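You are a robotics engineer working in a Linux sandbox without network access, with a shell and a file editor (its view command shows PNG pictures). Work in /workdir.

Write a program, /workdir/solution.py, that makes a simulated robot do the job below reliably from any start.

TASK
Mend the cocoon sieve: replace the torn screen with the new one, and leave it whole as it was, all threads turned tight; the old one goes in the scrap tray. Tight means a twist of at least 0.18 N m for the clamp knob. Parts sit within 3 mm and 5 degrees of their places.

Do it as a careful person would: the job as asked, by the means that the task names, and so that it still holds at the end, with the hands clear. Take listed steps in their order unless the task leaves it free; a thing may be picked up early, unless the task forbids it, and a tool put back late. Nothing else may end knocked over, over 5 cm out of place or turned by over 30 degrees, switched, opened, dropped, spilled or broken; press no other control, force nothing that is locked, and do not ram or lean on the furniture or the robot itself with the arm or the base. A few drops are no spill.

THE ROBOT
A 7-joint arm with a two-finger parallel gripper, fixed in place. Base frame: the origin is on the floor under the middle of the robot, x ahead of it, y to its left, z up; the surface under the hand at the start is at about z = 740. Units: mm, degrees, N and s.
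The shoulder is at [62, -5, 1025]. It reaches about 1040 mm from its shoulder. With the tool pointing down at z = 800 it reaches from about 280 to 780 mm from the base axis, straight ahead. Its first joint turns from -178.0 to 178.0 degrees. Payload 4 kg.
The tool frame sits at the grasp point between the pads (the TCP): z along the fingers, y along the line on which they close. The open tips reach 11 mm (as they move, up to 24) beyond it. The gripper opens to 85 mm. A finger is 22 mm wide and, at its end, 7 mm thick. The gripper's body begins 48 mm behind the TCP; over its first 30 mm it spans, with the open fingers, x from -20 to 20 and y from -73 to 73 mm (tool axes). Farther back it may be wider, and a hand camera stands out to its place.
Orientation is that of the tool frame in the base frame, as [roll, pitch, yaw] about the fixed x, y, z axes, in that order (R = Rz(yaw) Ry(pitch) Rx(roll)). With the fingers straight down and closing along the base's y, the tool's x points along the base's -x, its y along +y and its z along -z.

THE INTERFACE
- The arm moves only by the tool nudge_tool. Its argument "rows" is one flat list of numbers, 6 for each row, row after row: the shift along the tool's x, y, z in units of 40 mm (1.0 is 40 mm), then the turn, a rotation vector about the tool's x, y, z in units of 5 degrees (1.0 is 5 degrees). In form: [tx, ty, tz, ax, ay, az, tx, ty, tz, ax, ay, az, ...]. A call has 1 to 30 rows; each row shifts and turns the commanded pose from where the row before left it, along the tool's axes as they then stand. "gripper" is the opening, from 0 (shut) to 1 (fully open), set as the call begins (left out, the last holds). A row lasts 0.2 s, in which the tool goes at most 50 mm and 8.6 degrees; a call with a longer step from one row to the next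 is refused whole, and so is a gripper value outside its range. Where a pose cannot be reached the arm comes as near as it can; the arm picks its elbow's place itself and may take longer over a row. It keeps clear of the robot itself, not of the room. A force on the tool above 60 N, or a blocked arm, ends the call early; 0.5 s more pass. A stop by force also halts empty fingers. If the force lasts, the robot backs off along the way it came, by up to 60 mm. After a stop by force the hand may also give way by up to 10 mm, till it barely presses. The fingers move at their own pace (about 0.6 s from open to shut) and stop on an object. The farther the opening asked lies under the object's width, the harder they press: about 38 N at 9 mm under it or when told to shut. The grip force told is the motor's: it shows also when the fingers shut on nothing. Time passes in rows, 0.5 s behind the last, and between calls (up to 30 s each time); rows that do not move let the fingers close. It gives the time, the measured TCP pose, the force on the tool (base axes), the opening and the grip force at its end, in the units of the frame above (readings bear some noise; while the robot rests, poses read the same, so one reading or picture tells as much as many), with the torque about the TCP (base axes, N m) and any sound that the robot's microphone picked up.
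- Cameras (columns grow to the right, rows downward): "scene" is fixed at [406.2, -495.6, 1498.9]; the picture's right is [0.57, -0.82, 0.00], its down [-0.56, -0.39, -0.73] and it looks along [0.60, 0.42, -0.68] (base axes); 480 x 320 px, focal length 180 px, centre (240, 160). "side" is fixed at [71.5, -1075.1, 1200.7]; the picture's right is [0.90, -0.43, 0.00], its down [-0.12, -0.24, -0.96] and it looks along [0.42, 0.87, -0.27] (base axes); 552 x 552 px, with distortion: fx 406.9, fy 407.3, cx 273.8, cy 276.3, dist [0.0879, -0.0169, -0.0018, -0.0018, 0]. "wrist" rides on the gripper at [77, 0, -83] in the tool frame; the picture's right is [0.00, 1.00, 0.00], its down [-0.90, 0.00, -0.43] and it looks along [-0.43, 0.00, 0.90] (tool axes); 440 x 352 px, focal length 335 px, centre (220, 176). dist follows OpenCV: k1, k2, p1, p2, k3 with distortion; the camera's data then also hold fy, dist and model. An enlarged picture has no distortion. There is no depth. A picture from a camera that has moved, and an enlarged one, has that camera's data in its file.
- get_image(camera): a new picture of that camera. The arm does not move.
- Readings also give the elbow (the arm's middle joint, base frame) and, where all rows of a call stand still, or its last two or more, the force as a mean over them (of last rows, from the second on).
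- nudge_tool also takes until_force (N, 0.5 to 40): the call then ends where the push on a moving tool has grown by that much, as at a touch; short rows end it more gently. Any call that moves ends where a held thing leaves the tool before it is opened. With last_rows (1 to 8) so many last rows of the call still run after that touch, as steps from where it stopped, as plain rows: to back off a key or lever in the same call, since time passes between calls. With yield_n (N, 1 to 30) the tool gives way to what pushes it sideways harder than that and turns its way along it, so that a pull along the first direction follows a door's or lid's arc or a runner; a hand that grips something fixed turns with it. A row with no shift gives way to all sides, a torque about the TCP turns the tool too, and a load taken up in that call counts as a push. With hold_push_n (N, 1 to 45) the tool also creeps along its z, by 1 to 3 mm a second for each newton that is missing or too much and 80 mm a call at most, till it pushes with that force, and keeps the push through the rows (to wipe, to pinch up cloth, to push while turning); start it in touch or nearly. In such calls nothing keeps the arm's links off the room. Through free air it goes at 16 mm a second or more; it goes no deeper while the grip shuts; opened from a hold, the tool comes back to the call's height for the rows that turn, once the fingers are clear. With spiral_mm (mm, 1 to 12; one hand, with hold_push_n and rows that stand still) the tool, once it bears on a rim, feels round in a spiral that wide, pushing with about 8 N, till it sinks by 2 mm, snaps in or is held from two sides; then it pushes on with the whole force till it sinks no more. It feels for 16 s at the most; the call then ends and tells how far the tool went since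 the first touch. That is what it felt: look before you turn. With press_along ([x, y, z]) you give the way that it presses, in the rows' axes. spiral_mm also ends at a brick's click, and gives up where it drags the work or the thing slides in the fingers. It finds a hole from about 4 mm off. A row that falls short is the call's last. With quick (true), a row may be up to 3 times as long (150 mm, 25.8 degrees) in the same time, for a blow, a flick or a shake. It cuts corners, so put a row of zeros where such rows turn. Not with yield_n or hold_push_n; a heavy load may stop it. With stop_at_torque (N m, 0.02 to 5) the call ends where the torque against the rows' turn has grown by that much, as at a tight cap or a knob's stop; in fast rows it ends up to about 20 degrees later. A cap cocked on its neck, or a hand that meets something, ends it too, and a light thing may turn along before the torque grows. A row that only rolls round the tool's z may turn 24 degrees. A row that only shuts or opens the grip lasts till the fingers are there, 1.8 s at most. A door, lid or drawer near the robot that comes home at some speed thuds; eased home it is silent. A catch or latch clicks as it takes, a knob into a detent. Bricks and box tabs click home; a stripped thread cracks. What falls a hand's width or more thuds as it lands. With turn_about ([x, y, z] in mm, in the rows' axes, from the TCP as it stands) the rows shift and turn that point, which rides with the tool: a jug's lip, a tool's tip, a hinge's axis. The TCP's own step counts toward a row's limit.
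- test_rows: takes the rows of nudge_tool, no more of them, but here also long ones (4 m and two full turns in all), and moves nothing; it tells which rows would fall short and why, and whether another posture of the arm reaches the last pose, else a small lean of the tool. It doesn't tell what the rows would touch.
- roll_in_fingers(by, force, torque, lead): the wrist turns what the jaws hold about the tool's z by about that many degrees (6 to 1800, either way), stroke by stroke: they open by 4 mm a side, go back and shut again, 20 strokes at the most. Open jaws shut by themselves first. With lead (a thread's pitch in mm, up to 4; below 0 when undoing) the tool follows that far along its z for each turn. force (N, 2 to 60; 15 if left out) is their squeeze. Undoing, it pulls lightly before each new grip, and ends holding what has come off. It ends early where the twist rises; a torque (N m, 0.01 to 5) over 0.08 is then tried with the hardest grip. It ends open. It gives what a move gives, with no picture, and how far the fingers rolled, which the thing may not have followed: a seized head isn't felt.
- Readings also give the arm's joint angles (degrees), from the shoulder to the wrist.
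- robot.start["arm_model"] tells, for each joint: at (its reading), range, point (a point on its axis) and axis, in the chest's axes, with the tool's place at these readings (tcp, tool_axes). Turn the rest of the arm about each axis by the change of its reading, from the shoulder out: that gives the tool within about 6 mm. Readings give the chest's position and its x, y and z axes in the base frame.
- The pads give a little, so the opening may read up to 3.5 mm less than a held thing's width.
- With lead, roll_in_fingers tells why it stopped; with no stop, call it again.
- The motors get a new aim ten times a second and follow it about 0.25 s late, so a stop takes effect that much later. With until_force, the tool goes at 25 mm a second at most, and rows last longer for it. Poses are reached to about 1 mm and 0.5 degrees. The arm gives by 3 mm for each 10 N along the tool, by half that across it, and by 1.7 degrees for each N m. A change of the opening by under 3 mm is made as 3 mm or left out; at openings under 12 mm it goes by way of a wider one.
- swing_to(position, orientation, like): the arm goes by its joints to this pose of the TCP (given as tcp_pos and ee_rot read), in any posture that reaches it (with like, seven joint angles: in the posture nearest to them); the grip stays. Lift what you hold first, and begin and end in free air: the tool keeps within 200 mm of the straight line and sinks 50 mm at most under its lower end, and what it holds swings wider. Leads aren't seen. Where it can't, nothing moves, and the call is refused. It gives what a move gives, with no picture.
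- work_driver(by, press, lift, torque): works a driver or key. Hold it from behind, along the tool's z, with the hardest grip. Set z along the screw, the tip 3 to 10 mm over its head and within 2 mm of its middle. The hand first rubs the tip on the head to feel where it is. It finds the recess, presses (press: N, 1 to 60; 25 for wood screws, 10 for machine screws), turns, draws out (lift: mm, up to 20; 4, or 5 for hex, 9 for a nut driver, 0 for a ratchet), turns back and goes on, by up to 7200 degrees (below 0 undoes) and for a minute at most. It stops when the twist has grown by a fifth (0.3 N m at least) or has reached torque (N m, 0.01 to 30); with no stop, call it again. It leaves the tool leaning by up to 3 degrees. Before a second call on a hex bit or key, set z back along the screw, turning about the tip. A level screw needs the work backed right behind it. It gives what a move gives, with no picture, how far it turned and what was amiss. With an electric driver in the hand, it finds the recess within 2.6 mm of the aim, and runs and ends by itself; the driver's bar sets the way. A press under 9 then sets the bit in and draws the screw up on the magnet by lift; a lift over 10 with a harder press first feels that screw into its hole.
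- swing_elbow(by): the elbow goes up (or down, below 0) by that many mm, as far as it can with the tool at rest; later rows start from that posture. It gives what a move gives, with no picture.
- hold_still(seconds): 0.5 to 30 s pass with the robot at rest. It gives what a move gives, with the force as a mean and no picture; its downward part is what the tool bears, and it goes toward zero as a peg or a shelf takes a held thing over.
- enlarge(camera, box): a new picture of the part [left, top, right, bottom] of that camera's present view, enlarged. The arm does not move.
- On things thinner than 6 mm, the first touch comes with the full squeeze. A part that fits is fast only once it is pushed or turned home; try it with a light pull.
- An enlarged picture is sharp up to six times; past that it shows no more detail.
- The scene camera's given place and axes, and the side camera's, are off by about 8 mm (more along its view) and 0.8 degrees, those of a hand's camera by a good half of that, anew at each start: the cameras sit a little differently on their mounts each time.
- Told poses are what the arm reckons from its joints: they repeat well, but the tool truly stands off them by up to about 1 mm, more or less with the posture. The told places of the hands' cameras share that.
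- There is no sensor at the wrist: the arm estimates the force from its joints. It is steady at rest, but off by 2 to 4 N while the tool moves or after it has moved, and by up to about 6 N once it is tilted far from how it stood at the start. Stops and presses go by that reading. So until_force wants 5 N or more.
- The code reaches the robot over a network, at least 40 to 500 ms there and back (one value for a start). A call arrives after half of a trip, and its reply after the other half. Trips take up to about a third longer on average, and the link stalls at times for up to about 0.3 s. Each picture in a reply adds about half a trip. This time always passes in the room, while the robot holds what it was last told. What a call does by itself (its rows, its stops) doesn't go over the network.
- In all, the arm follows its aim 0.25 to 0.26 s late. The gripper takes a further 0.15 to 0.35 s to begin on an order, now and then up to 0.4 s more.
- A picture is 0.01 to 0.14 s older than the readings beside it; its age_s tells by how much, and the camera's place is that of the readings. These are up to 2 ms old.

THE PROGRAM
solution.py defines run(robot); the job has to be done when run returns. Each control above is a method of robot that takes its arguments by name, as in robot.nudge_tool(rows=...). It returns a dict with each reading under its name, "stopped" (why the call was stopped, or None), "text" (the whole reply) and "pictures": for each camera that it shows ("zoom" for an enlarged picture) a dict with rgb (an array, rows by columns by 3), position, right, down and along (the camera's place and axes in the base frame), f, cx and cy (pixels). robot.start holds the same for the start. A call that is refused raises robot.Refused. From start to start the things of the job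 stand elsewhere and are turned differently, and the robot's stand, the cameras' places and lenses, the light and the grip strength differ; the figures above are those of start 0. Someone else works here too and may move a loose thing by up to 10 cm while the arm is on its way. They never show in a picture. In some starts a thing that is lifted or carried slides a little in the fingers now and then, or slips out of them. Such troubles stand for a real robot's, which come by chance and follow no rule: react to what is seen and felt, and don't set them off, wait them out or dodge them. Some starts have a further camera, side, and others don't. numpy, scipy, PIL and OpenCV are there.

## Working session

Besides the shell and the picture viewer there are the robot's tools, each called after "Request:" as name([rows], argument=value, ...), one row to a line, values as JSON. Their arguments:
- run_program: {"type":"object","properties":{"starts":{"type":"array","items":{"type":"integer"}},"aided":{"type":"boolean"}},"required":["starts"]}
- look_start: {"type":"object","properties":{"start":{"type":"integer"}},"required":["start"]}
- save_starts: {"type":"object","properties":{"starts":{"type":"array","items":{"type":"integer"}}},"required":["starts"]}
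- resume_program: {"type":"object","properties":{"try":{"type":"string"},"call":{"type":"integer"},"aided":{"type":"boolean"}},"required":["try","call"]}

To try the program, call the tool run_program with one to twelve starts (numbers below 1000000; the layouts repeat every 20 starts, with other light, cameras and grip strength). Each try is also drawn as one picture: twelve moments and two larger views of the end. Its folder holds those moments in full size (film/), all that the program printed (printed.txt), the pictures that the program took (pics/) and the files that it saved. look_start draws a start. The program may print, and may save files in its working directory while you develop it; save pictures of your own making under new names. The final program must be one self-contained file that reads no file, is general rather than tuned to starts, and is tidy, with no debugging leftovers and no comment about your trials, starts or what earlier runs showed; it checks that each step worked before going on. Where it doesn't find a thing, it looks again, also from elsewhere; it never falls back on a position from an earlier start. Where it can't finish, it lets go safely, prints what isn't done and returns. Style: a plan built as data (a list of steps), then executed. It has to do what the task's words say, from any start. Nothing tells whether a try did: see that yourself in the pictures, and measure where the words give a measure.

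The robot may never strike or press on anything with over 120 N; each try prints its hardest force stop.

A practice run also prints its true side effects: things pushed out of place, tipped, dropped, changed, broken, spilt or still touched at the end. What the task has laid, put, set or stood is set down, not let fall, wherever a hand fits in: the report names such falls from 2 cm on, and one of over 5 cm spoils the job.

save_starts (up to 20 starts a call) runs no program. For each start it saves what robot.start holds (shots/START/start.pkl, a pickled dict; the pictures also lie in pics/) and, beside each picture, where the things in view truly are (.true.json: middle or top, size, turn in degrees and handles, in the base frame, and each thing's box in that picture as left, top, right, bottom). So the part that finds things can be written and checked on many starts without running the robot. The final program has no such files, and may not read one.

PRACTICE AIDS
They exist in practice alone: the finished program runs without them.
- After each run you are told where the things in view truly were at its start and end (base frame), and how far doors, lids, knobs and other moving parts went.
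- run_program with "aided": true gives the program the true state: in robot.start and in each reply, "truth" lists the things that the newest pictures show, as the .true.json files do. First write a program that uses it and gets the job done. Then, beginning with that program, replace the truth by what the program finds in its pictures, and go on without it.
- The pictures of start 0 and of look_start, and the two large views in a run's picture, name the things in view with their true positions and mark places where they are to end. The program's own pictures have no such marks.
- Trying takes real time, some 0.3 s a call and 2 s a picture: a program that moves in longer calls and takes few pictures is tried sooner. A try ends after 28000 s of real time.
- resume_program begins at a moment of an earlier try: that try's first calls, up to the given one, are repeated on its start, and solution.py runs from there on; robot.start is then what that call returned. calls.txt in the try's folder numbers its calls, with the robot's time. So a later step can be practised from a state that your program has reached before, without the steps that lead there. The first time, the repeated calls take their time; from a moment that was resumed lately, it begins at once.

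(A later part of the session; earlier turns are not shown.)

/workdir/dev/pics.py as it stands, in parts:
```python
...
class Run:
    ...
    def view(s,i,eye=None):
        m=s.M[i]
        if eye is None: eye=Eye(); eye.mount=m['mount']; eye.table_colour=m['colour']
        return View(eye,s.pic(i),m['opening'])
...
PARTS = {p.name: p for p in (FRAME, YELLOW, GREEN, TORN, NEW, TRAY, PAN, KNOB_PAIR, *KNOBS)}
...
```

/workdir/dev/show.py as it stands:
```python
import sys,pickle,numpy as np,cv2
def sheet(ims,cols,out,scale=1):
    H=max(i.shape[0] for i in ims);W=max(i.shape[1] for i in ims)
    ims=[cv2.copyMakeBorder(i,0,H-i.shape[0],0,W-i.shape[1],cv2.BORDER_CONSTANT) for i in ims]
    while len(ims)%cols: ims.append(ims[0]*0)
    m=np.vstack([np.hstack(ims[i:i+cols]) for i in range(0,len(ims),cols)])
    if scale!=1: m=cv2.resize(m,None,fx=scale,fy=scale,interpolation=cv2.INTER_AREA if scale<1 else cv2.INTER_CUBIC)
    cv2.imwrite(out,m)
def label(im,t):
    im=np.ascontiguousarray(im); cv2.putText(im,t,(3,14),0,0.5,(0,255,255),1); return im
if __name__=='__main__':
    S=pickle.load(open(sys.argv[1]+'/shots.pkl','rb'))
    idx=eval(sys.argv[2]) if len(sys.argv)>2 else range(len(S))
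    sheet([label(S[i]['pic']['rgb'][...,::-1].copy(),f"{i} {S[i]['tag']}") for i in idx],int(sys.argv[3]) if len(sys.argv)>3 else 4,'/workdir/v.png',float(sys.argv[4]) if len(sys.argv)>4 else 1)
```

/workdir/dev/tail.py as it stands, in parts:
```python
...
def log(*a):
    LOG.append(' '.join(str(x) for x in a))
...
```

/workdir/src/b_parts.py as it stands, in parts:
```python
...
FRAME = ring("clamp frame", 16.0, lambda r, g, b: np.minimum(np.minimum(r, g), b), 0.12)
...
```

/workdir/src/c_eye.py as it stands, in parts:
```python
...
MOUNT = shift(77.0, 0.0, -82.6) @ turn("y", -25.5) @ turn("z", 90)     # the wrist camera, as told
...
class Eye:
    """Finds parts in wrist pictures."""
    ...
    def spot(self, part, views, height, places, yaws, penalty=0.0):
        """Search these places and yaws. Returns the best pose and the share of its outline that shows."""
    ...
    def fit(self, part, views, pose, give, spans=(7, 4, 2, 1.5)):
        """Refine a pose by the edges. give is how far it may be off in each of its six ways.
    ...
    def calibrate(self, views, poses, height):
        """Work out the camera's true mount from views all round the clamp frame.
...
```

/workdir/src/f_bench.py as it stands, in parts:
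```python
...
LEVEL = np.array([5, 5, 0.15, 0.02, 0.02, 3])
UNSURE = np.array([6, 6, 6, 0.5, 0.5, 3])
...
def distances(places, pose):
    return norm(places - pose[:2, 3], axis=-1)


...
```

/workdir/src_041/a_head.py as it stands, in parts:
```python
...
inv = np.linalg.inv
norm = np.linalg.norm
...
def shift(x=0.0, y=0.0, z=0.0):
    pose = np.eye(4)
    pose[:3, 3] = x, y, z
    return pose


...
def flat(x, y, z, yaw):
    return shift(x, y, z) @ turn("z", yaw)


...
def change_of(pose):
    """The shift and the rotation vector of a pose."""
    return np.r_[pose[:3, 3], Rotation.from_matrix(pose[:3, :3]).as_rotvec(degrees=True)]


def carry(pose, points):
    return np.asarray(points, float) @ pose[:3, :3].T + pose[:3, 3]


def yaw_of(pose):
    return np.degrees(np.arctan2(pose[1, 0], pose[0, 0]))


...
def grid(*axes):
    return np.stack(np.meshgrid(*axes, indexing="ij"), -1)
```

```bash
cd /workdir && grep -n -E "====|TROUBLE|calibrate |TRUTH|fit |spot (sieve|clamp)" runs/042_start216/log.txt | cut -c1-200 | head -90
```

```text
1:==== step 0 after call 0 survey []
7:#6 pic0 look<sweep<survey  TRUTH sieve pan 664.0 -136.0 809.0 166.0 0; new screen 757.0 -390.0 751.0 -83.0 0; green screen 664.0 -136.0 817.0 166.0 0; yellow screen 664.0 -136.0 839.0 166.0 0; clamp
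22:      spot sieve [ 663. -138.  881.] yaw 168.00 tilt [0. 0.] s 0.75
25:==== step 1 after call 20 touch_table []
29:==== step 2 after call 23 calibrate []
30:#24 t49.3 travel<calibrate  {'gripper': 85, 'n': 22, 'sum': [-117.7, -30.8, -256.8, 0.0, 0.1, 134.8]} [629.7, -99.6, 1021.7] [179.9, 0.4, -147.7] F [0.1, -0.8, 0.5] M [0.28, -0.07, 0.03] w 85.1 J [
31:#25 pic8 look<calibrate  TRUTH scrap tray 712.0 170.0 757.0 -103.0 0
32:#26 t50.6 travel<calibrate  {'gripper': 85, 'n': 3, 'sum': [-18.6, -100.4, 45.3, 0.1, 0.4, 0.3]} [698.3, -174.8, 976.3] [179.9, -0.1, -148.1] F [-0.5, -1.0, -0.3] M [0.17, -0.08, -0.13] w 85.1 J [-
33:#27 pic9 look<calibrate  
34:#28 t53.6 travel<calibrate  {'gripper': 85, 'n': 12, 'sum': [-52.1, 10.4, -45.6, 0.1, -0.2, -90.2]} [704.7, -117.1, 1022.0] [-179.9, -0.1, -57.8] F [0.4, -0.6, 0.1] M [0.24, 0.25, -0.22] w 85.1 J [
35:#29 pic10 look<calibrate  
36:#30 t55.1 travel<calibrate  {'gripper': 85, 'n': 3, 'sum': [-15.6, 95.9, 45.2, -0.1, -0.1, 0.1]} [614.4, -153.8, 975.6] [-179.7, 0.0, -58.0] F [-1.5, 0.2, -0.2] M [0.21, -0.23, -0.03] w 85.1 J [0, 
37:#31 pic11 look<calibrate  
38:#32 t58.1 travel<calibrate  {'gripper': 85, 'n': 12, 'sum': [71.8, -1.6, -45.3, -0.2, -0.3, -90.0]} [691.5, -176.1, 1021.5] [-179.9, 0.4, 32.0] F [-0.2, -0.5, -1.5] M [0.02, 0.02, -0.1] w 85.1 J [-
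39:#33 pic12 look<calibrate  
40:#34 t59.7 travel<calibrate  {'gripper': 85, 'n': 4, 'sum': [-14.8, -97.0, 45.3, -0.1, 0.4, 0.0]} [627.4, -101.5, 976.6] [179.9, -0.2, 31.9] F [-0.9, -0.7, 0.8] M [0.13, -0.21, -0.23] w 85.1 J [-3, 
41:#35 pic13 look<calibrate  
42:#36 t62.8 travel<calibrate  {'gripper': 85, 'n': 12, 'sum': [-51.0, 5.5, -44.4, 0.3, -0.1, -90.1]} [617.1, -158.2, 1021.0] [-179.9, 0.0, 122.1] F [-0.3, -0.8, 0.3] M [0.27, -0.01, -0.19] w 85.1 J [
43:#37 pic14 look<calibrate  
44:#38 t64.1 travel<calibrate  {'gripper': 85, 'n': 3, 'sum': [-18.2, 99.7, 45.2, 0.0, 0.0, 0.0]} [711.8, -120.7, 975.2] [-179.8, -0.1, 122.0] F [0.2, 0.0, 0.7] M [0.02, 0.02, -0.11] w 85.1 J [-11, 57
45:#39 pic15 look<calibrate  
46:      spot clamp frame [ 663.35 -135.65  866.3 ] yaw -15.00 tilt [0. 0.] s 0.40
47:      fit clamp frame [ 651.44 -133.26  879.01] yaw -13.91 tilt [-0.12 -0.29] q 0.40
48:      spot clamp frame [ 667.35 -131.65  866.3 ] yaw -15.00 tilt [0. 0.] s 0.30
49:      fit clamp frame [ 667.05 -131.57  871.88] yaw -14.01 tilt [ 0.07 -0.25] q 0.55
50:      spot clamp frame [ 657.35 -135.65  866.3 ] yaw -15.00 tilt [0. 0.] s 0.39
51:      fit clamp frame [ 664.07 -138.01  878.67] yaw -13.91 tilt [-0.11  0.02] q 0.84
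52:      spot clamp frame [ 659.35 -131.65  866.3 ] yaw -15.00 tilt [0. 0.] s 0.26
53:      fit clamp frame [ 661.12 -126.24  864.85] yaw -13.60 tilt [-0.93  0.57] q 0.67
54:      spot clamp frame [ 659.35 -133.65  866.3 ] yaw -12.00 tilt [0. 0.] s 0.40
55:      fit clamp frame [ 667.06 -135.86  878.56] yaw -13.85 tilt [-0.22 -0.29] q 0.81
56:      spot clamp frame [ 659.35 -135.65  866.3 ] yaw -15.00 tilt [0. 0.] s 0.27
57:      fit clamp frame [ 660.77 -134.59  864.62] yaw -14.00 tilt [0.58 0.04] q 0.54
58:      spot clamp frame [ 665.35 -133.65  866.3 ] yaw -15.00 tilt [0. 0.] s 0.39
59:      fit clamp frame [ 654.48 -131.33  879.47] yaw -13.97 tilt [ 0.06 -0.36] q 0.40
60:      spot clamp frame [ 669.35 -139.65  866.3 ] yaw -12.00 tilt [0. 0.] s 0.29
61:      fit clamp frame [ 669.01 -144.01  865.39] yaw -14.08 tilt [-0.93 -0.22] q 0.72
62:      calibrate [ 663.8  -134.93  866.29] yaw -15.84 tilt [0. 0.] mount [ 8.25 -5.22 -0.98  0.14 -2.12  1.52]
63:      spot clamp frame [ 662.15 -140.58  866.29] yaw -15.84 tilt [0. 0.] s 0.38
64:      fit clamp frame [ 667.37 -139.26  865.89] yaw -15.77 tilt [-0.  0.] q 0.71
65:      spot clamp frame [ 662.15 -134.58  866.29] yaw -15.84 tilt [0. 0.] s 0.40
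66:      fit clamp frame [ 665.83 -131.57  866.28] yaw -15.55 tilt [ 0.01 -0.01] q 0.51
67:      spot clamp frame [ 662.15 -140.58  866.29] yaw -15.84 tilt [0. 0.] s 0.44
68:      fit clamp frame [ 661.29 -136.19  866.17] yaw -15.83 tilt [0. 0.] q 0.61
69:      spot clamp frame [ 666.15 -138.58  866.29] yaw -15.84 tilt [0. 0.] s 0.25
70:      fit clamp frame [ 664.6  -134.32  865.36] yaw -15.60 tilt [-0.   -0.01] q 0.65
71:      spot clamp frame [ 666.15 -130.58  866.29] yaw -15.84 tilt [0. 0.] s 0.42
72:      fit clamp frame [ 663.61 -132.97  865.88] yaw -15.87 tilt [ 0. -0.] q 0.67
73:      spot clamp frame [ 666.15 -138.58  866.29] yaw -15.84 tilt [0. 0.] s 0.36
74:      fit clamp frame [ 663.95 -141.19  866.17] yaw -15.68 tilt [0. 0.] q 0.54
75:      spot clamp frame [ 668.15 -132.58  866.29] yaw -15.84 tilt [0. 0.] s 0.43
76:      fit clamp frame [ 669.48 -136.6   866.05] yaw -15.92 tilt [-0. -0.] q 0.63
77:      spot clamp frame [ 664.15 -130.58  866.29] yaw -15.84 tilt [0. 0.] s 0.27
78:      fit clamp frame [ 664.86 -136.72  866.28] yaw -15.74 tilt [-0.01 -0.  ] q 0.57
79:      calibrate [ 664.3  -135.81  866.25] yaw -15.56 tilt [0. 0.] mount [ 5.23 -4.61 -3.01  0.37 -1.26  1.39]
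80:==== step 3 after call 39 draw_in []
83:      spot clamp frame [ 666.65 -141.46  866.3 ] yaw -15.56 tilt [0. 0.] s 0.27
84:      fit clamp frame [ 666.19 -142.65  865.87] yaw -15.66 tilt [-0. -0.] q 0.51
85:!!!! TROUBLE the clamp frame is not where it should be
104:      spot sieve [ 669.  -138.   881.3] yaw 165.00 tilt [0. 0.] s 0.63
109:      spot clamp frame [ 665.35 -141.65  866.3 ] yaw -15.00 tilt [0. 0.] s 0.27
110:      fit clamp frame [ 665.84 -142.41  866.02] yaw -15.74 tilt [-0.  0.] q 0.55
111:!!!! TROUBLE the clamp frame is not where it should be
130:      spot sieve [ 669.  -138.   881.3] yaw 168.00 tilt [0. 0.] s 0.62
135:      spot clamp frame [ 663.35 -141.65  866.3 ] yaw -18.00 tilt [0. 0.] s 0.26
136:      fit clamp frame [ 663.34 -140.33  866.  ] yaw -15.75 tilt [ 0.01 -0.  ] q 0.41
137:!!!! TROUBLE the clamp frame is not where it should be
156:      spot sieve [ 669.  -138.   881.3] yaw 165.00 tilt [0. 0.] s 0.64
161:      spot clamp frame [ 665.35 -141.65  866.3 ] yaw -15.00 tilt [0. 0.] s 0.27
162:      fit clamp frame [ 665.98 -142.43  865.73] yaw -15.77 tilt [-0. -0.] q 0.61
176:#115 pic44 look<locate<look_over<slide_sieve  TRUTH sieve pan 619.0 -121.0 809.0 166.0 0; green screen 619.0 -121.0 817.0 166.0 0; yellow screen 619.0 -121.0 839.0 166.0 0; clamp frame 619.0 -121.
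177:      spot clamp frame [ 620.9  -127.47  866.3 ] yaw -17.40 tilt [0. 0.] s 0.28
178:      fit clamp frame [ 621.51 -127.31  865.97] yaw -16.44 tilt [-0.  0.] q 0.52
179:!!!! TROUBLE the clamp frame is not where it should be
198:      spot sieve [ 621.  -120.   881.3] yaw 165.00 tilt [0. 0.] s 0.60
201:==== step 4 after call 133 fetch ['new screen']
205:      fit new screen [ 755.2  -392.11  762.44] yaw 96.00 tilt [-0. -0.] q 0.73
216:#146 pic54 look<locate<look_over<set_down  TRUTH new screen 619.0 -371.0 751.0 -83.0 0
218:      fit new screen [ 618.86 -373.12  762.42] yaw 95.39 tilt [-0. -0.] q 0.74
219:==== step 5 after call 146 unscrew ['first clamp knob']
225:      fit first clamp knob [ 709.37 -152.99  893.04] yaw -15.00 tilt [0. 0.] q 0.95
226:      fit first clamp knob [ 709.59 -153.63  894.38] yaw -15.00 tilt [0. 0.] q 0.50
231:!!!! TROUBLE the fingers missed the first clamp knob
251:      spot sieve [ 621.  -120.   881.3] yaw 165.00 tilt [0. 0.] s 0.62
259:      fit first clamp knob [ 709.66 -153.05  893.25] yaw -15.00 tilt [0. 0.] q 0.94
260:      fit first clamp knob [ 709.89 -153.66  894.53] yaw -15.00 tilt [0. 0.] q 0.50
261:!!!! TROUBLE the first clamp knob is not where it should be
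280:      spot sieve [ 621.  -120.   881.3] yaw 165.00 tilt [0. 0.] s 0.59
288:      fit first clamp knob [ 709.34 -153.25  893.  ] yaw -15.00 tilt [0. 0.] q 0.94
289:      fit first clamp knob [ 709.64 -154.09  894.74] yaw -15.00 tilt [0. 0.] q 0.50
```

```bash
cd /workdir && cat dev/pics.py dev/st.py; python3 dev/pics.py 3 1 042_start216:1,8,9,10,11,12
```

```text
import sys,glob,json,pickle,numpy as np,cv2,time
sys.path.insert(0,'/workdir/dev')
from show import sheet,label
exec(''.join(open(f).read() for f in sorted(glob.glob('/workdir/src/*.py'))))
np.set_printoptions(precision=2,suppress=True,linewidth=200)
class Run:
    def __init__(s,run):
        s.M=pickle.load(open(f'/workdir/runs/{run}/meta.pkl','rb'))['meta']
        f=sorted(glob.glob(f'/workdir/runs/{run}/pics/*.png'),key=lambda x:int(x.split('/')[-1].split('_')[0]))
        s.files=f[-len(s.M):] if s.M else []
    def bgr(s,i): return cv2.imread(s.files[i])
    def pic(s,i):
        d=json.load(open(s.files[i][:-4]+'.json')); d['rgb']=s.bgr(i)[...,::-1]; return d
    def view(s,i,eye=None):
        m=s.M[i]
        if eye is None: eye=Eye(); eye.mount=m['mount']; eye.table_colour=m['colour']
        return View(eye,s.pic(i),m['opening'])
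def draw(view,part,pose,k=2,tracer=None,span=3):
    im=cv2.resize(view.rgb[...,::-1].astype(np.uint8),None,fx=k,fy=k,interpolation=cv2.INTER_CUBIC)
    im[cv2.resize(view.open,None,fx=k,fy=k,interpolation=cv2.INTER_NEAREST)==0,2]=90
    e=(tracer or trace_part)(view,part,pose,span)
    for p in view.project(carry(pose,e.points)): cv2.circle(im,tuple(int(v) for v in (p+.5)*k),1,(255,0,255),-1)
    for p,m in zip(e.pixels,e.misses(pose)):
        cv2.circle(im,tuple(int(v) for v in (p+.5)*k),1,(0,255,0) if abs(m)<.5 else (0,0,255),-1)
    return im
PARTS = {p.name: p for p in (FRAME, YELLOW, GREEN, TORN, NEW, TRAY, PAN, KNOB_PAIR, *KNOBS)}
if __name__=='__main__':
    ims=[]
    for a in sys.argv[3:]:
        r,idx=a.split(':');R=Run(r)
        ims+=[label(R.bgr(i),f"{r[4:]} {i} {R.M[i]['tag'][:30]}") for i in eval('['+idx+']')]
    sheet(ims,int(sys.argv[1]),'/workdir/v.png',float(sys.argv[2]))
import sys,glob,pickle
exec(''.join(open(f).read() for f in sorted(glob.glob('/workdir/src/*.py'))))
_t=open('/workdir/dev/tail.py').read(); exec(_t[:_t.index('LOG = []')])
def job_at(run,step):
    class R: start=pickle.load(open('/workdir/shots/0/start.pkl','rb')); Refused=KeyError
    j=Job(R); a,b=_load(pickle.load(open(f'/workdir/runs/{run}/meta.pkl','rb'))['states'][step][1]); vars(j).update(a); vars(j.eye).update(b); return j
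```

View /workdir/v.png

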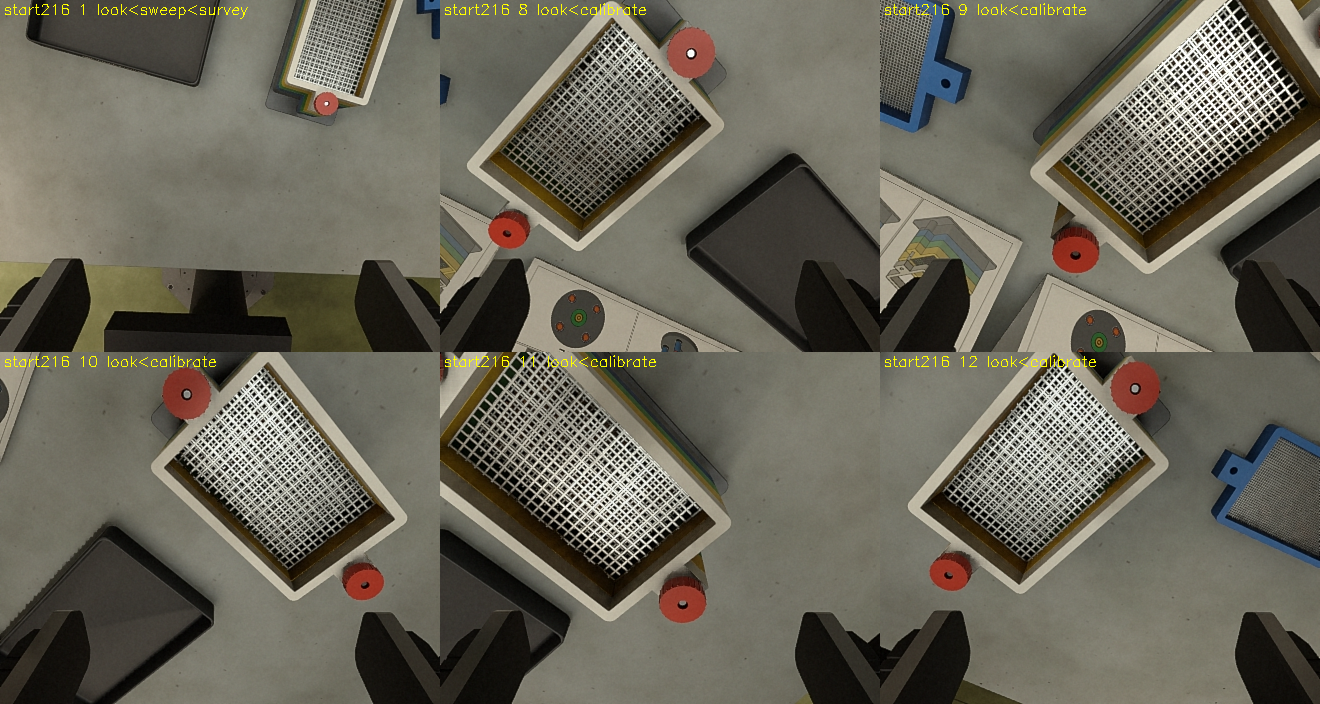

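```bash
cd /workdir && cat > dev/t20.py <<'EOF'
exec(open('/workdir/dev/pics.py').read().split("if __name__")[0])
R=Run('042_start216')
eye=Eye(); eye.table_colour=R.M[8]['colour']
views=[R.view(i,eye) for i in range(8,16)]
top=flat(664,-136,866.3,-14)
poses=[]
for v in views:
    best=None
    for dz in (-12,-6,0,6,12,18):
        g=shift(0,0,dz)@top
        axis=np.arange(-30-norm(FRAME.half)-8,30+norm(FRAME.half)+8,2.0)
        places=grid(g[0,3]+axis,g[1,3]+axis)
        p,s=eye.spot(FRAME,[v],g[2,3],places,yaw_of(g)+np.arange(-12,13,3),1.0*(distances(places,g)>30))
        p,q=eye.fit(FRAME,[v],p,UNSURE)
        print('  dz',dz,'s %.2f'%s,p[:3,3],'q %.2f'%q)
        if best is None or q>best[0]: best=q,p
    print(best[0],best[1][:3,3]); poses.append(best[1])
t=eye.calibrate(views,poses,866.3); print(t[:3,3],yaw_of(t),change_of(inv(MOUNT)@eye.mount))
for v in views: print(eye.fit(FRAME,[v],t,LEVEL)[1])
EOF
python3 dev/t20.py; grep -h " calibrate \[" runs/0[2-4]*/log.txt | sed 's/.*mount//' | awk 'NR%2==0' | sort -u | tr -d '[]' | python3 -c "
import sys,numpy as np
a=np.array([[float(x) for x in l.split()] for l in sys.stdin]); np.set_printoptions(precision=2,suppress=True); print(len(a)); print('mean',a.mean(0)); print('std',a.std(0)); print('min',a.min(0)); print('max',a.max(0)); print(np.sort(a[:,2]))"
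```

```text
  dz -12 s 0.26 [ 697.74 -129.49  836.63] q 0.66
  dz -6 s 0.31 [ 651.45 -133.27  879.  ] q 0.40
  dz 0 s 0.40 [ 651.45 -133.27  879.01] q 0.40
  dz 6 s 0.55 [ 662.52 -136.03  878.91] q 0.83
  dz 12 s 0.65 [ 662.51 -136.03  878.92] q 0.83
  dz 18 s 0.60 [ 662.49 -136.03  878.93] q 0.82
0.8323699421965318 [ 662.52 -136.03  878.91]
  dz -12 s 0.41 [ 673.93 -134.46  855.87] q 0.51
  dz -6 s 0.27 [ 673.93 -134.46  855.88] q 0.51
  dz 0 s 0.29 [ 667.04 -131.64  871.9 ] q 0.54
  dz 6 s 0.46 [ 662.87 -135.66  878.55] q 0.85
  dz 12 s 0.46 [ 662.87 -135.66  878.55] q 0.85
  dz 18 s 0.36 [ 662.87 -135.66  878.56] q 0.85
0.846815834767642 [ 662.87 -135.66  878.55]
  dz -12 s 0.35 [ 647.09 -124.52  851.34] q 0.87
  dz -6 s 0.24 [ 666.76 -140.3   866.84] q 0.54
  dz 0 s 0.39 [ 664.08 -138.01  878.67] q 0.84
  dz 6 s 0.55 [ 664.08 -138.01  878.68] q 0.84
  dz 12 s 0.62 [ 664.09 -138.01  878.68] q 0.84
  dz 18 s 0.57 [ 664.1  -138.02  878.69] q 0.84
0.8671875 [ 647.09 -124.52  851.34]
  dz -12 s 0.35 [ 659.12 -117.92  856.02] q 0.47
  dz -6 s 0.26 [ 659.12 -117.92  856.03] q 0.47
  dz 0 s 0.26 [ 660.91 -126.78  865.06] q 0.61
  dz 6 s 0.44 [ 662.71 -133.57  872.82] q 0.56
  dz 12 s 0.44 [ 664.7  -138.64  879.32] q 0.87
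  dz 18 s 0.35 [ 665.6  -141.65  882.89] q 0.70
0.8683760683760684 [ 664.7  -138.64  879.32]
  dz -12 s 0.37 [ 645.62 -140.04  850.64] q 0.82
  dz -6 s 0.30 [ 659.77 -132.48  867.38] q 0.63
  dz 0 s 0.40 [ 667.07 -135.86  878.56] q 0.81
  dz 6 s 0.49 [ 667.07 -135.87  878.56] q 0.81
  dz 12 s 0.56 [ 667.08 -135.87  878.56] q 0.81
  dz 18 s 0.50 [ 667.08 -135.87  878.56] q 0.81
0.8233766233766234 [ 645.62 -140.04  850.64]
  dz -12 s 0.40 [ 656.05 -137.18  856.81] q 0.53
  dz -6 s 0.32 [ 656.04 -137.17  856.82] q 0.52
  dz 0 s 0.30 [ 660.76 -134.59  864.62] q 0.53
  dz 6 s 0.44 [ 662.82 -140.42  872.65] q 0.53
  dz 12 s 0.47 [ 666.91 -136.45  879.44] q 0.88
  dz 18 s 0.41 [ 666.91 -136.45  879.44] q 0.88
0.8775933609958506 [ 666.91 -136.45  879.44]
  dz -12 s 0.27 [ 683.21 -147.8   850.96] q 0.88
  dz -6 s 0.30 [ 654.49 -131.33  879.46] q 0.40
  dz 0 s 0.39 [ 654.48 -131.33  879.46] q 0.40
  dz 6 s 0.50 [ 665.56 -134.06  879.53] q 0.82
  dz 12 s 0.61 [ 665.55 -134.06  879.53] q 0.82
  dz 18 s 0.58 [ 665.55 -134.06  879.53] q 0.82
0.8794992175273866 [ 683.21 -147.8   850.96]
  dz -12 s 0.38 [ 674.24 -139.2   857.08] q 0.48
  dz -6 s 0.30 [ 674.24 -139.19  857.08] q 0.48
  dz 0 s 0.29 [ 669.01 -144.01  865.37] q 0.72
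  dz 6 s 0.47 [ 666.78 -138.5   872.57] q 0.55
  dz 12 s 0.49 [ 664.6  -133.76  878.83] q 0.85
  dz 18 s 0.41 [ 663.88 -130.69  882.27] q 0.70
0.8484848484848485 [ 664.6  -133.76  878.83]
[ 664.94 -136.1   866.35] -13.616511159480888 [-1.18 -3.82 12.17  0.01 -0.01 -0.33]
0.8304093567251462
0.846815834767642
0.8398950131233596
0.8624229979466119
0.8140703517587939
0.8795918367346939
0.825
0.8561872909698997Traceback (most recent call last):
  File "<string>", line 3, in <module>
    a=np.array([[float(x) for x in l.split()] for l in sys.stdin]); np.set_printoptions(precision=2,suppress=True); print(len(a)); print('mean',a.mean(0)); print('std',a.std(0)); print('min',a.min(0)); print('max',a.max(0)); print(np.sort(a[:,2]))
                 ~~~~~^^^
ValueError: could not convert string to float: '===='
```

```bash
cd /workdir && python3 - <<'EOF'
import glob,re,numpy as np
np.set_printoptions(precision=2,suppress=True,linewidth=200)
D={}
for f in sorted(glob.glob('runs/*/log.txt')):
    m=re.findall(r'calibrate \[.*mount \[([^\]]*)\]',open(f).read())
    if m: D[int(f.split('start')[1].split('/')[0].split('_')[0])]=[float(x) for x in m[-1].split()]
a=np.array([v for v in D.values() if len(v)==6]); print(len(a)); print('mean',a.mean(0)); print('std',a.std(0)); print('min',a.min(0)); print('max',a.max(0)); print(np.sort(a[:,2]))
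print({k:v[2] for k,v in D.items() if abs(v[2])>6})
EOF
sed -n '361,373p' runs/042_start215/log.txt | cut -c1-330;  sed -n '412,423p' runs/042_start215/log.txt | cut -c1-330; grep -E "calibrate \[|touch_table" runs/042_start215/log.txt | cut -c1-250
```

```text
60
mean [ 0.5  -0.1  -1.03  0.02  0.01  0.09]
std [2.89 2.32 5.11 0.28 0.29 0.31]
min [ -5.79  -4.64 -14.6   -0.61  -1.26  -0.56]
max [ 6.13  5.79 12.64  0.7   0.47  1.39]
[-14.6  -10.29  -8.98  -8.48  -7.94  -7.9   -7.34  -6.67  -5.74  -5.09  -4.94  -4.65  -4.42  -4.41  -4.27  -3.94  -3.36  -3.25  -3.22  -3.11  -3.07  -3.01  -3.01  -2.77  -2.64  -2.62  -2.52  -2.44
  -2.23  -2.02  -1.71  -1.54  -1.42  -0.87  -0.84  -0.69   0.35   0.35   0.41   0.41   1.22   1.54   1.68   1.9    1.99   2.04   2.43   2.46   3.43   3.56   4.17   4.96   5.02   5.03   5.1    6.01
   6.47  10.32  10.89  12.64]
{9: 10.89, 47: 6.47, 62: -7.94, 75: -6.67, 80: -7.34, 94: -10.29, 200: -8.48, 201: 12.64, 205: 6.01, 207: -8.98, 209: 10.32, 213: -7.9, 215: -14.6}
#235 t874.0 travel<look_over<take<pick_up  {'gripper': 24, 'n': 16, 'sum': [-155.9, -318.8, 41.9, 0.0, 0.3, -14.6]} [385.6, 183.2, 845.9] [179.9, 0.1, 9.0] F [0.9, 1.4, 0.6] M [-0.24, 0.31, 0.08] w 24.3 J [15, 27, -19, 116, 14, 39, -34]  
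#236 pic52 look<locate<look_over<take  
      spot green screen [464.35 144.35 761.7 ] yaw 9.00 tilt [0. 0.] s 0.44
      fit green screen [463.67 144.27 761.63] yaw 9.45 tilt [0. 0.] q 1.00
#237 t876.4 reach_for<take<pick_up<put_on  {'n': 5, 'sum': [89.3, -0.4, 50.6, 0.0, 0.1, -0.4]} [473.0, 198.4, 794.4] [180.0, -0.2, 9.1] F [0.0, -0.5, 1.8] M [-0.11, 0.11, -0.04] w 24.3 J [14, 40, -17, 103, 17, 39, -32]  
#238 t878.7 reach_for<take<pick_up<put_on  {'until_force': 6.0, 'n': 8, 'sum': [-0.1, 0.9, 21.9, 0.0, -0.2, -0.3]} [472.9, 197.2, 773.0] [180.0, 0.0, 9.6] F [1.9, 1.1, -0.5] M [-0.21, 0.3, -0.06] w 24.3 J [15, 43, -16, 103, 18, 36, -32]  
#239 t879.8 clasp<take<pick_up<put_on  {'gripper': 0, 'n': 1, 'sum': [0.0, 0.0, 0.0, 0.0, 0.0, 0.0]} [472.8, 197.1, 773.2] [180.0, 0.0, 9.6] F [1.6, 1.4, 0.1] M [-0.2, 0.28, -0.09] w 8.0 J [15, 43, -16, 103, 18, 36, -32]  
#240 t881.6 lift<pick_up<put_on  {'until_force': 8, 'n': 6, 'sum': [0.0, 0.0, -30.0, 0.0, 0.0, 0.0]} [472.8, 197.1, 802.7] [-179.9, 0.0, 9.6] F [0.0, 0.7, -0.4] M [-0.35, 0.0, -0.06] w 8.0 J [14, 40, -17, 102, 17, 40, -31]  
#241 t885.9 travel<put_on  {'n': 19, 'sum': [136.9, 474.1, -142.4, -0.1, 0.0, 15.2]} [624.7, -262.5, 945.6] [179.8, 0.2, -5.8] F [2.6, 0.3, 0.5] M [-0.12, 0.5, -0.08] w 8.0 J [-30, 49, -14, 51, 11, 81, 14]  
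#242 pic53 look<check_hold<put_on  TRUTH green screen 601.0 -311.0 924.0 174.0 0
      fit green screen [ 601.03 -311.82  934.4 ] yaw -5.79 tilt [-0.29  0.24] q 1.00
      fit green screen [ 601.03 -311.83  934.42] yaw -5.79 tilt [-0.29  0.24] q 1.00
!!!! TROUBLE the green screen has slid in the fingers
#271 pic63 look<locate<look_over<take  
      spot green screen [ 618.35 -359.65  761.7 ] yaw -6.00 tilt [0. 0.] s 0.44
      fit green screen [ 617.55 -359.83  761.75] yaw -6.07 tilt [-0.  0.] q 1.00
#272 t939.9 reach_for<take<pick_up<put_on  {'n': 5, 'sum': [88.9, -0.2, 50.5, 0.1, -0.4, 0.0]} [642.3, -310.3, 795.2] [-179.8, 0.1, -6.2] F [-1.9, 0.1, 1.2] M [-0.08, -0.34, -0.13] w 23.9 J [-29, 62, -2, 51, 2, 68, 21]  
#273 t942.1 reach_for<take<pick_up<put_on  {'until_force': 6.0, 'n': 8, 'sum': [-1.3, 0.9, 22.6, -0.2, 0.1, -0.1]} [641.3, -310.9, 772.1] [-179.9, 0.0, -6.2] F [-0.5, 0.9, 3.8] M [-0.06, -0.06, -0.06] w 23.9 J [-29, 63, -2, 52, 2, 65, 21]  
#274 t943.4 clasp<take<pick_up<put_on  {'gripper': 0, 'n': 1, 'sum': [0.0, 0.0, 0.0, 0.0, 0.0, 0.0]} [641.2, -311.2, 772.2] [-179.9, 0.0, -6.2] F [0.3, -0.9, 2.9] M [0.01, 0.0, -0.05] w 8.0 J [-29, 63, -2, 52, 2, 65, 21]  
#275 t945.2 lift<pick_up<put_on  {'until_force': 8, 'n': 6, 'sum': [0.0, -0.1, -30.0, 0.0, 0.0, 0.0]} [640.8, -311.1, 802.3] [-179.8, -0.1, -6.2] F [0.0, 0.0, -2.1] M [0.03, -0.06, 0.02] w 8.0 J [-29, 61, -2, 51, 2, 68, 21]  
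#276 t946.9 travel<put_on  {'n': 6, 'sum': [-21.6, -47.5, -142.3, -0.2, -0.1, -0.2]} [624.0, -261.8, 944.5] [179.7, 0.3, -5.7] F [1.2, -0.2, -1.3] M [0.01, 0.28, 0.0] w 8.0 J [-26, 48, -2, 52, 2, 81, 18]  
#277 pic64 look<check_hold<put_on  TRUTH green screen 600.0 -311.0 924.0 174.0 0
      fit green screen [ 600.85 -310.94  934.35] yaw -5.75 tilt [-0.26  0.33] q 1.00
      fit green screen [ 600.85 -310.95  934.33] yaw -5.74 tilt [-0.26  0.33] q 1.00
!!!! TROUBLE the green screen has slid in the fingers
==== step 1 after call 18 touch_table []
#19 t36.6 travel<touch_table  {'gripper': 0, 'n': 21, 'sum': [-59.8, 544.8, 402.5, -9.5, -28.9, 37.4]} [610.6, -333.2, 804.7] [-179.6, -0.2, -18.9] F [1.5, 0.8, 1.4] M [-0.16, 0.18, -0.16] w 0.0 J [-32, 58, -2, 56, 2, 65, 12]  
#20 t39.9 touch_table  {'until_force': 6.0, 'n': 10, 'sum': [-3.5, 4.3, 36.7, -0.4, -0.2, 0.3]} [605.9, -336.0, 768.0] [-179.9, 0.2, -19.4] F [1.8, 0.5, 1.6] M [-0.04, 0.2, -0.1] w 0.0 J [-33, 61, -2, 58, 2, 61, 11]  
#21 t42.1 touch_table  {'until_force': 6.0, 'n': 30, 'sum': [0.1, 0.0, 29.0, -0.1, 0.2, -0.2]} [605.9, -335.3, 763.7] [-179.9, 0.2, -19.4] F [0.3, -0.4, 3.1] M [-0.04, 0.13, -0.12] w 0.0 J [-32, 61, -2, 58, 2, 61, 11] STOP stopped in row 9: the force
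==== step 2 after call 21 calibrate []
      calibrate [ 645.94 -199.41  865.66] yaw -7.02 tilt [0. 0.] mount [ -2.26  -4.61 -14.51  -0.03  -0.56   0.21]
      calibrate [ 645.9  -199.44  865.62] yaw -6.95 tilt [0. 0.] mount [ -2.76  -4.42 -14.6   -0.01  -0.45   0.16]
```

```bash
cd /workdir && cat > dev/t21.py <<'EOF'
exec(open('/workdir/dev/pics.py').read().split("if __name__")[0])
R=Run('042_start215')
for i in (37,48,50,53,64,75,86,97):
    m=R.M[i]; v=R.view(i); part=PARTS[m['held']]
    g=v.tool@m['in_hand']
    p,q=v.eye.fit(part,[v],g,np.array([4,.5,3,.02,.1,.3]),(4,2,1.5))
    print(i,m['held'],'tool',v.tool[:3,3],'guess',g[:3,3],'fit',p[:3,3],'in tool',carry(inv(v.tool),p[:3,3])-m['in_hand'][:3,3],q,[ (t['name'],t['centre']) for t in m['truth'] or [] if t['name']==m['held']])
EOF
python3 dev/t21.py; sed -n '259,271p' runs/042_start215/log.txt | cut -c1-330
```

```text
37 new screen tool [ 621.74 -262.51  943.04] guess [ 598.94 -311.53  932.94] fit [ 600.85 -311.72  935.06] in tool [ 1.93  0.01 -2.12] 0.9459459459459459 [('new screen', [601.0, -311.0, 925.0])]
48 new screen tool [ 622.03 -261.84  940.81] guess [ 599.6  -310.94  929.75] fit [ 600.78 -310.92  931.94] in tool [ 1.17 -0.13 -2.19] 0.9662162162162162 [('new screen', [600.0, -310.0, 922.0])]
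50 new screen tool [ 626.13 -146.9   918.57] guess [ 605.14 -196.07  909.56] fit [ 605.24 -195.91  909.84] in tool [ 0.08 -0.16 -0.28] 0.9527027027027027 [('new screen', [605.0, -196.0, 899.0])]
53 green screen tool [ 623.39 -262.83  942.94] guess [ 600.62 -311.85  931.7 ] fit [ 601.03 -311.82  934.4 ] in tool [ 0.39 -0.05 -2.7 ] 1.0 [('green screen', [601.0, -311.0, 924.0])]
64 green screen tool [ 622.66 -261.96  942.06] guess [ 599.23 -310.92  931.95] fit [ 600.85 -310.94  934.35] in tool [ 1.59 -0.13 -2.41] 1.0 [('green screen', [600.0, -311.0, 924.0])]
75 green screen tool [ 622.97 -262.85  942.31] guess [ 599.   -311.71  931.75] fit [ 600.27 -311.79  934.08] in tool [ 1.27 -0.04 -2.34] 1.0 [('green screen', [600.0, -311.0, 923.0])]
86 green screen tool [ 622.32 -262.13  942.33] guess [ 598.3  -310.85  931.96] fit [ 599.94 -311.    934.05] in tool [ 1.65 -0.03 -2.09] 1.0 [('green screen', [600.0, -310.0, 923.0])]
97 green screen tool [ 623.07 -261.96  941.04] guess [ 599.82 -310.8   930.52] fit [ 601.2  -310.9   932.95] in tool [ 1.38 -0.04 -2.43] 1.0 [('green screen', [601.0, -310.0, 922.0])]
#170 t728.2 travel<look_over<take<pick_up  {'gripper': 24, 'n': 21, 'sum': [-453.8, 253.5, 136.6, 16.8, -25.8, -74.5]} [514.7, -500.8, 848.3] [-179.9, 0.4, 85.9] F [0.6, -0.3, 1.2] M [0.09, 0.1, -0.18] w 23.9 J [-58, 65, -35, 41, 32, 80, 121]  
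#171 pic36 look<locate<look_over<take  
      spot new screen [ 571.11 -432.11  761.73] yaw 85.82 tilt [0. 0.] s 0.45
      fit new screen [ 571.15 -432.81  761.72] yaw 85.81 tilt [-0.  0.] q 1.00
#172 t729.9 reach_for<take<pick_up<put_on  {'n': 5, 'sum': [92.2, 0.1, 52.8, -0.1, 0.4, 0.1]} [521.7, -409.4, 796.3] [-180.0, 0.0, 85.8] F [-0.1, 1.0, 1.8] M [-0.33, 0.04, -0.31] w 23.9 J [-56, 60, -34, 64, 32, 64, 108]  
#173 t732.1 reach_for<take<pick_up<put_on  {'until_force': 6.0, 'n': 8, 'sum': [-1.7, 0.0, 23.7, 0.0, 0.0, 0.0]} [522.0, -411.3, 771.8] [-179.9, -0.1, 85.8] F [-0.5, -2.9, 1.9] M [0.27, -0.06, -0.17] w 23.9 J [-56, 62, -33, 64, 33, 62, 108]  
#174 t733.4 clasp<take<pick_up<put_on  {'gripper': 0, 'n': 1, 'sum': [0.0, 0.0, 0.0, 0.0, 0.0, 0.0]} [521.9, -411.2, 771.8] [-179.9, -0.1, 85.8] F [-0.1, -3.6, 1.5] M [0.45, -0.11, -0.19] w 8.0 J [-56, 62, -33, 64, 33, 62, 108]  
#175 t735.1 lift<pick_up<put_on  {'until_force': 8, 'n': 6, 'sum': [0.1, -0.1, -30.0, 0.0, 0.0, 0.0]} [522.0, -411.1, 801.6] [-179.9, -0.1, 85.8] F [0.6, 0.9, -0.6] M [-0.21, -0.01, -0.17] w 8.0 J [-57, 60, -35, 63, 33, 66, 108]  
#176 t738.9 travel<put_on  {'n': 16, 'sum': [152.3, -32.2, -143.0, -0.2, 0.0, 91.5]} [623.2, -262.0, 945.7] [179.9, -0.3, -5.5] F [1.9, -0.7, 1.1] M [0.01, 0.32, 0.07] w 8.0 J [-32, 49, -18, 52, 14, 81, 12]  
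#177 pic37 look<check_hold<put_on  TRUTH new screen 601.0 -311.0 925.0 174.0 0
      fit new screen [ 600.85 -311.72  935.06] yaw -5.59 tilt [-0.07 -0.33] q 0.95
      fit new screen [ 600.85 -311.69  935.04] yaw -5.62 tilt [-0.07 -0.33] q 0.95
!!!! TROUBLE the new screen has slid in the fingers
```

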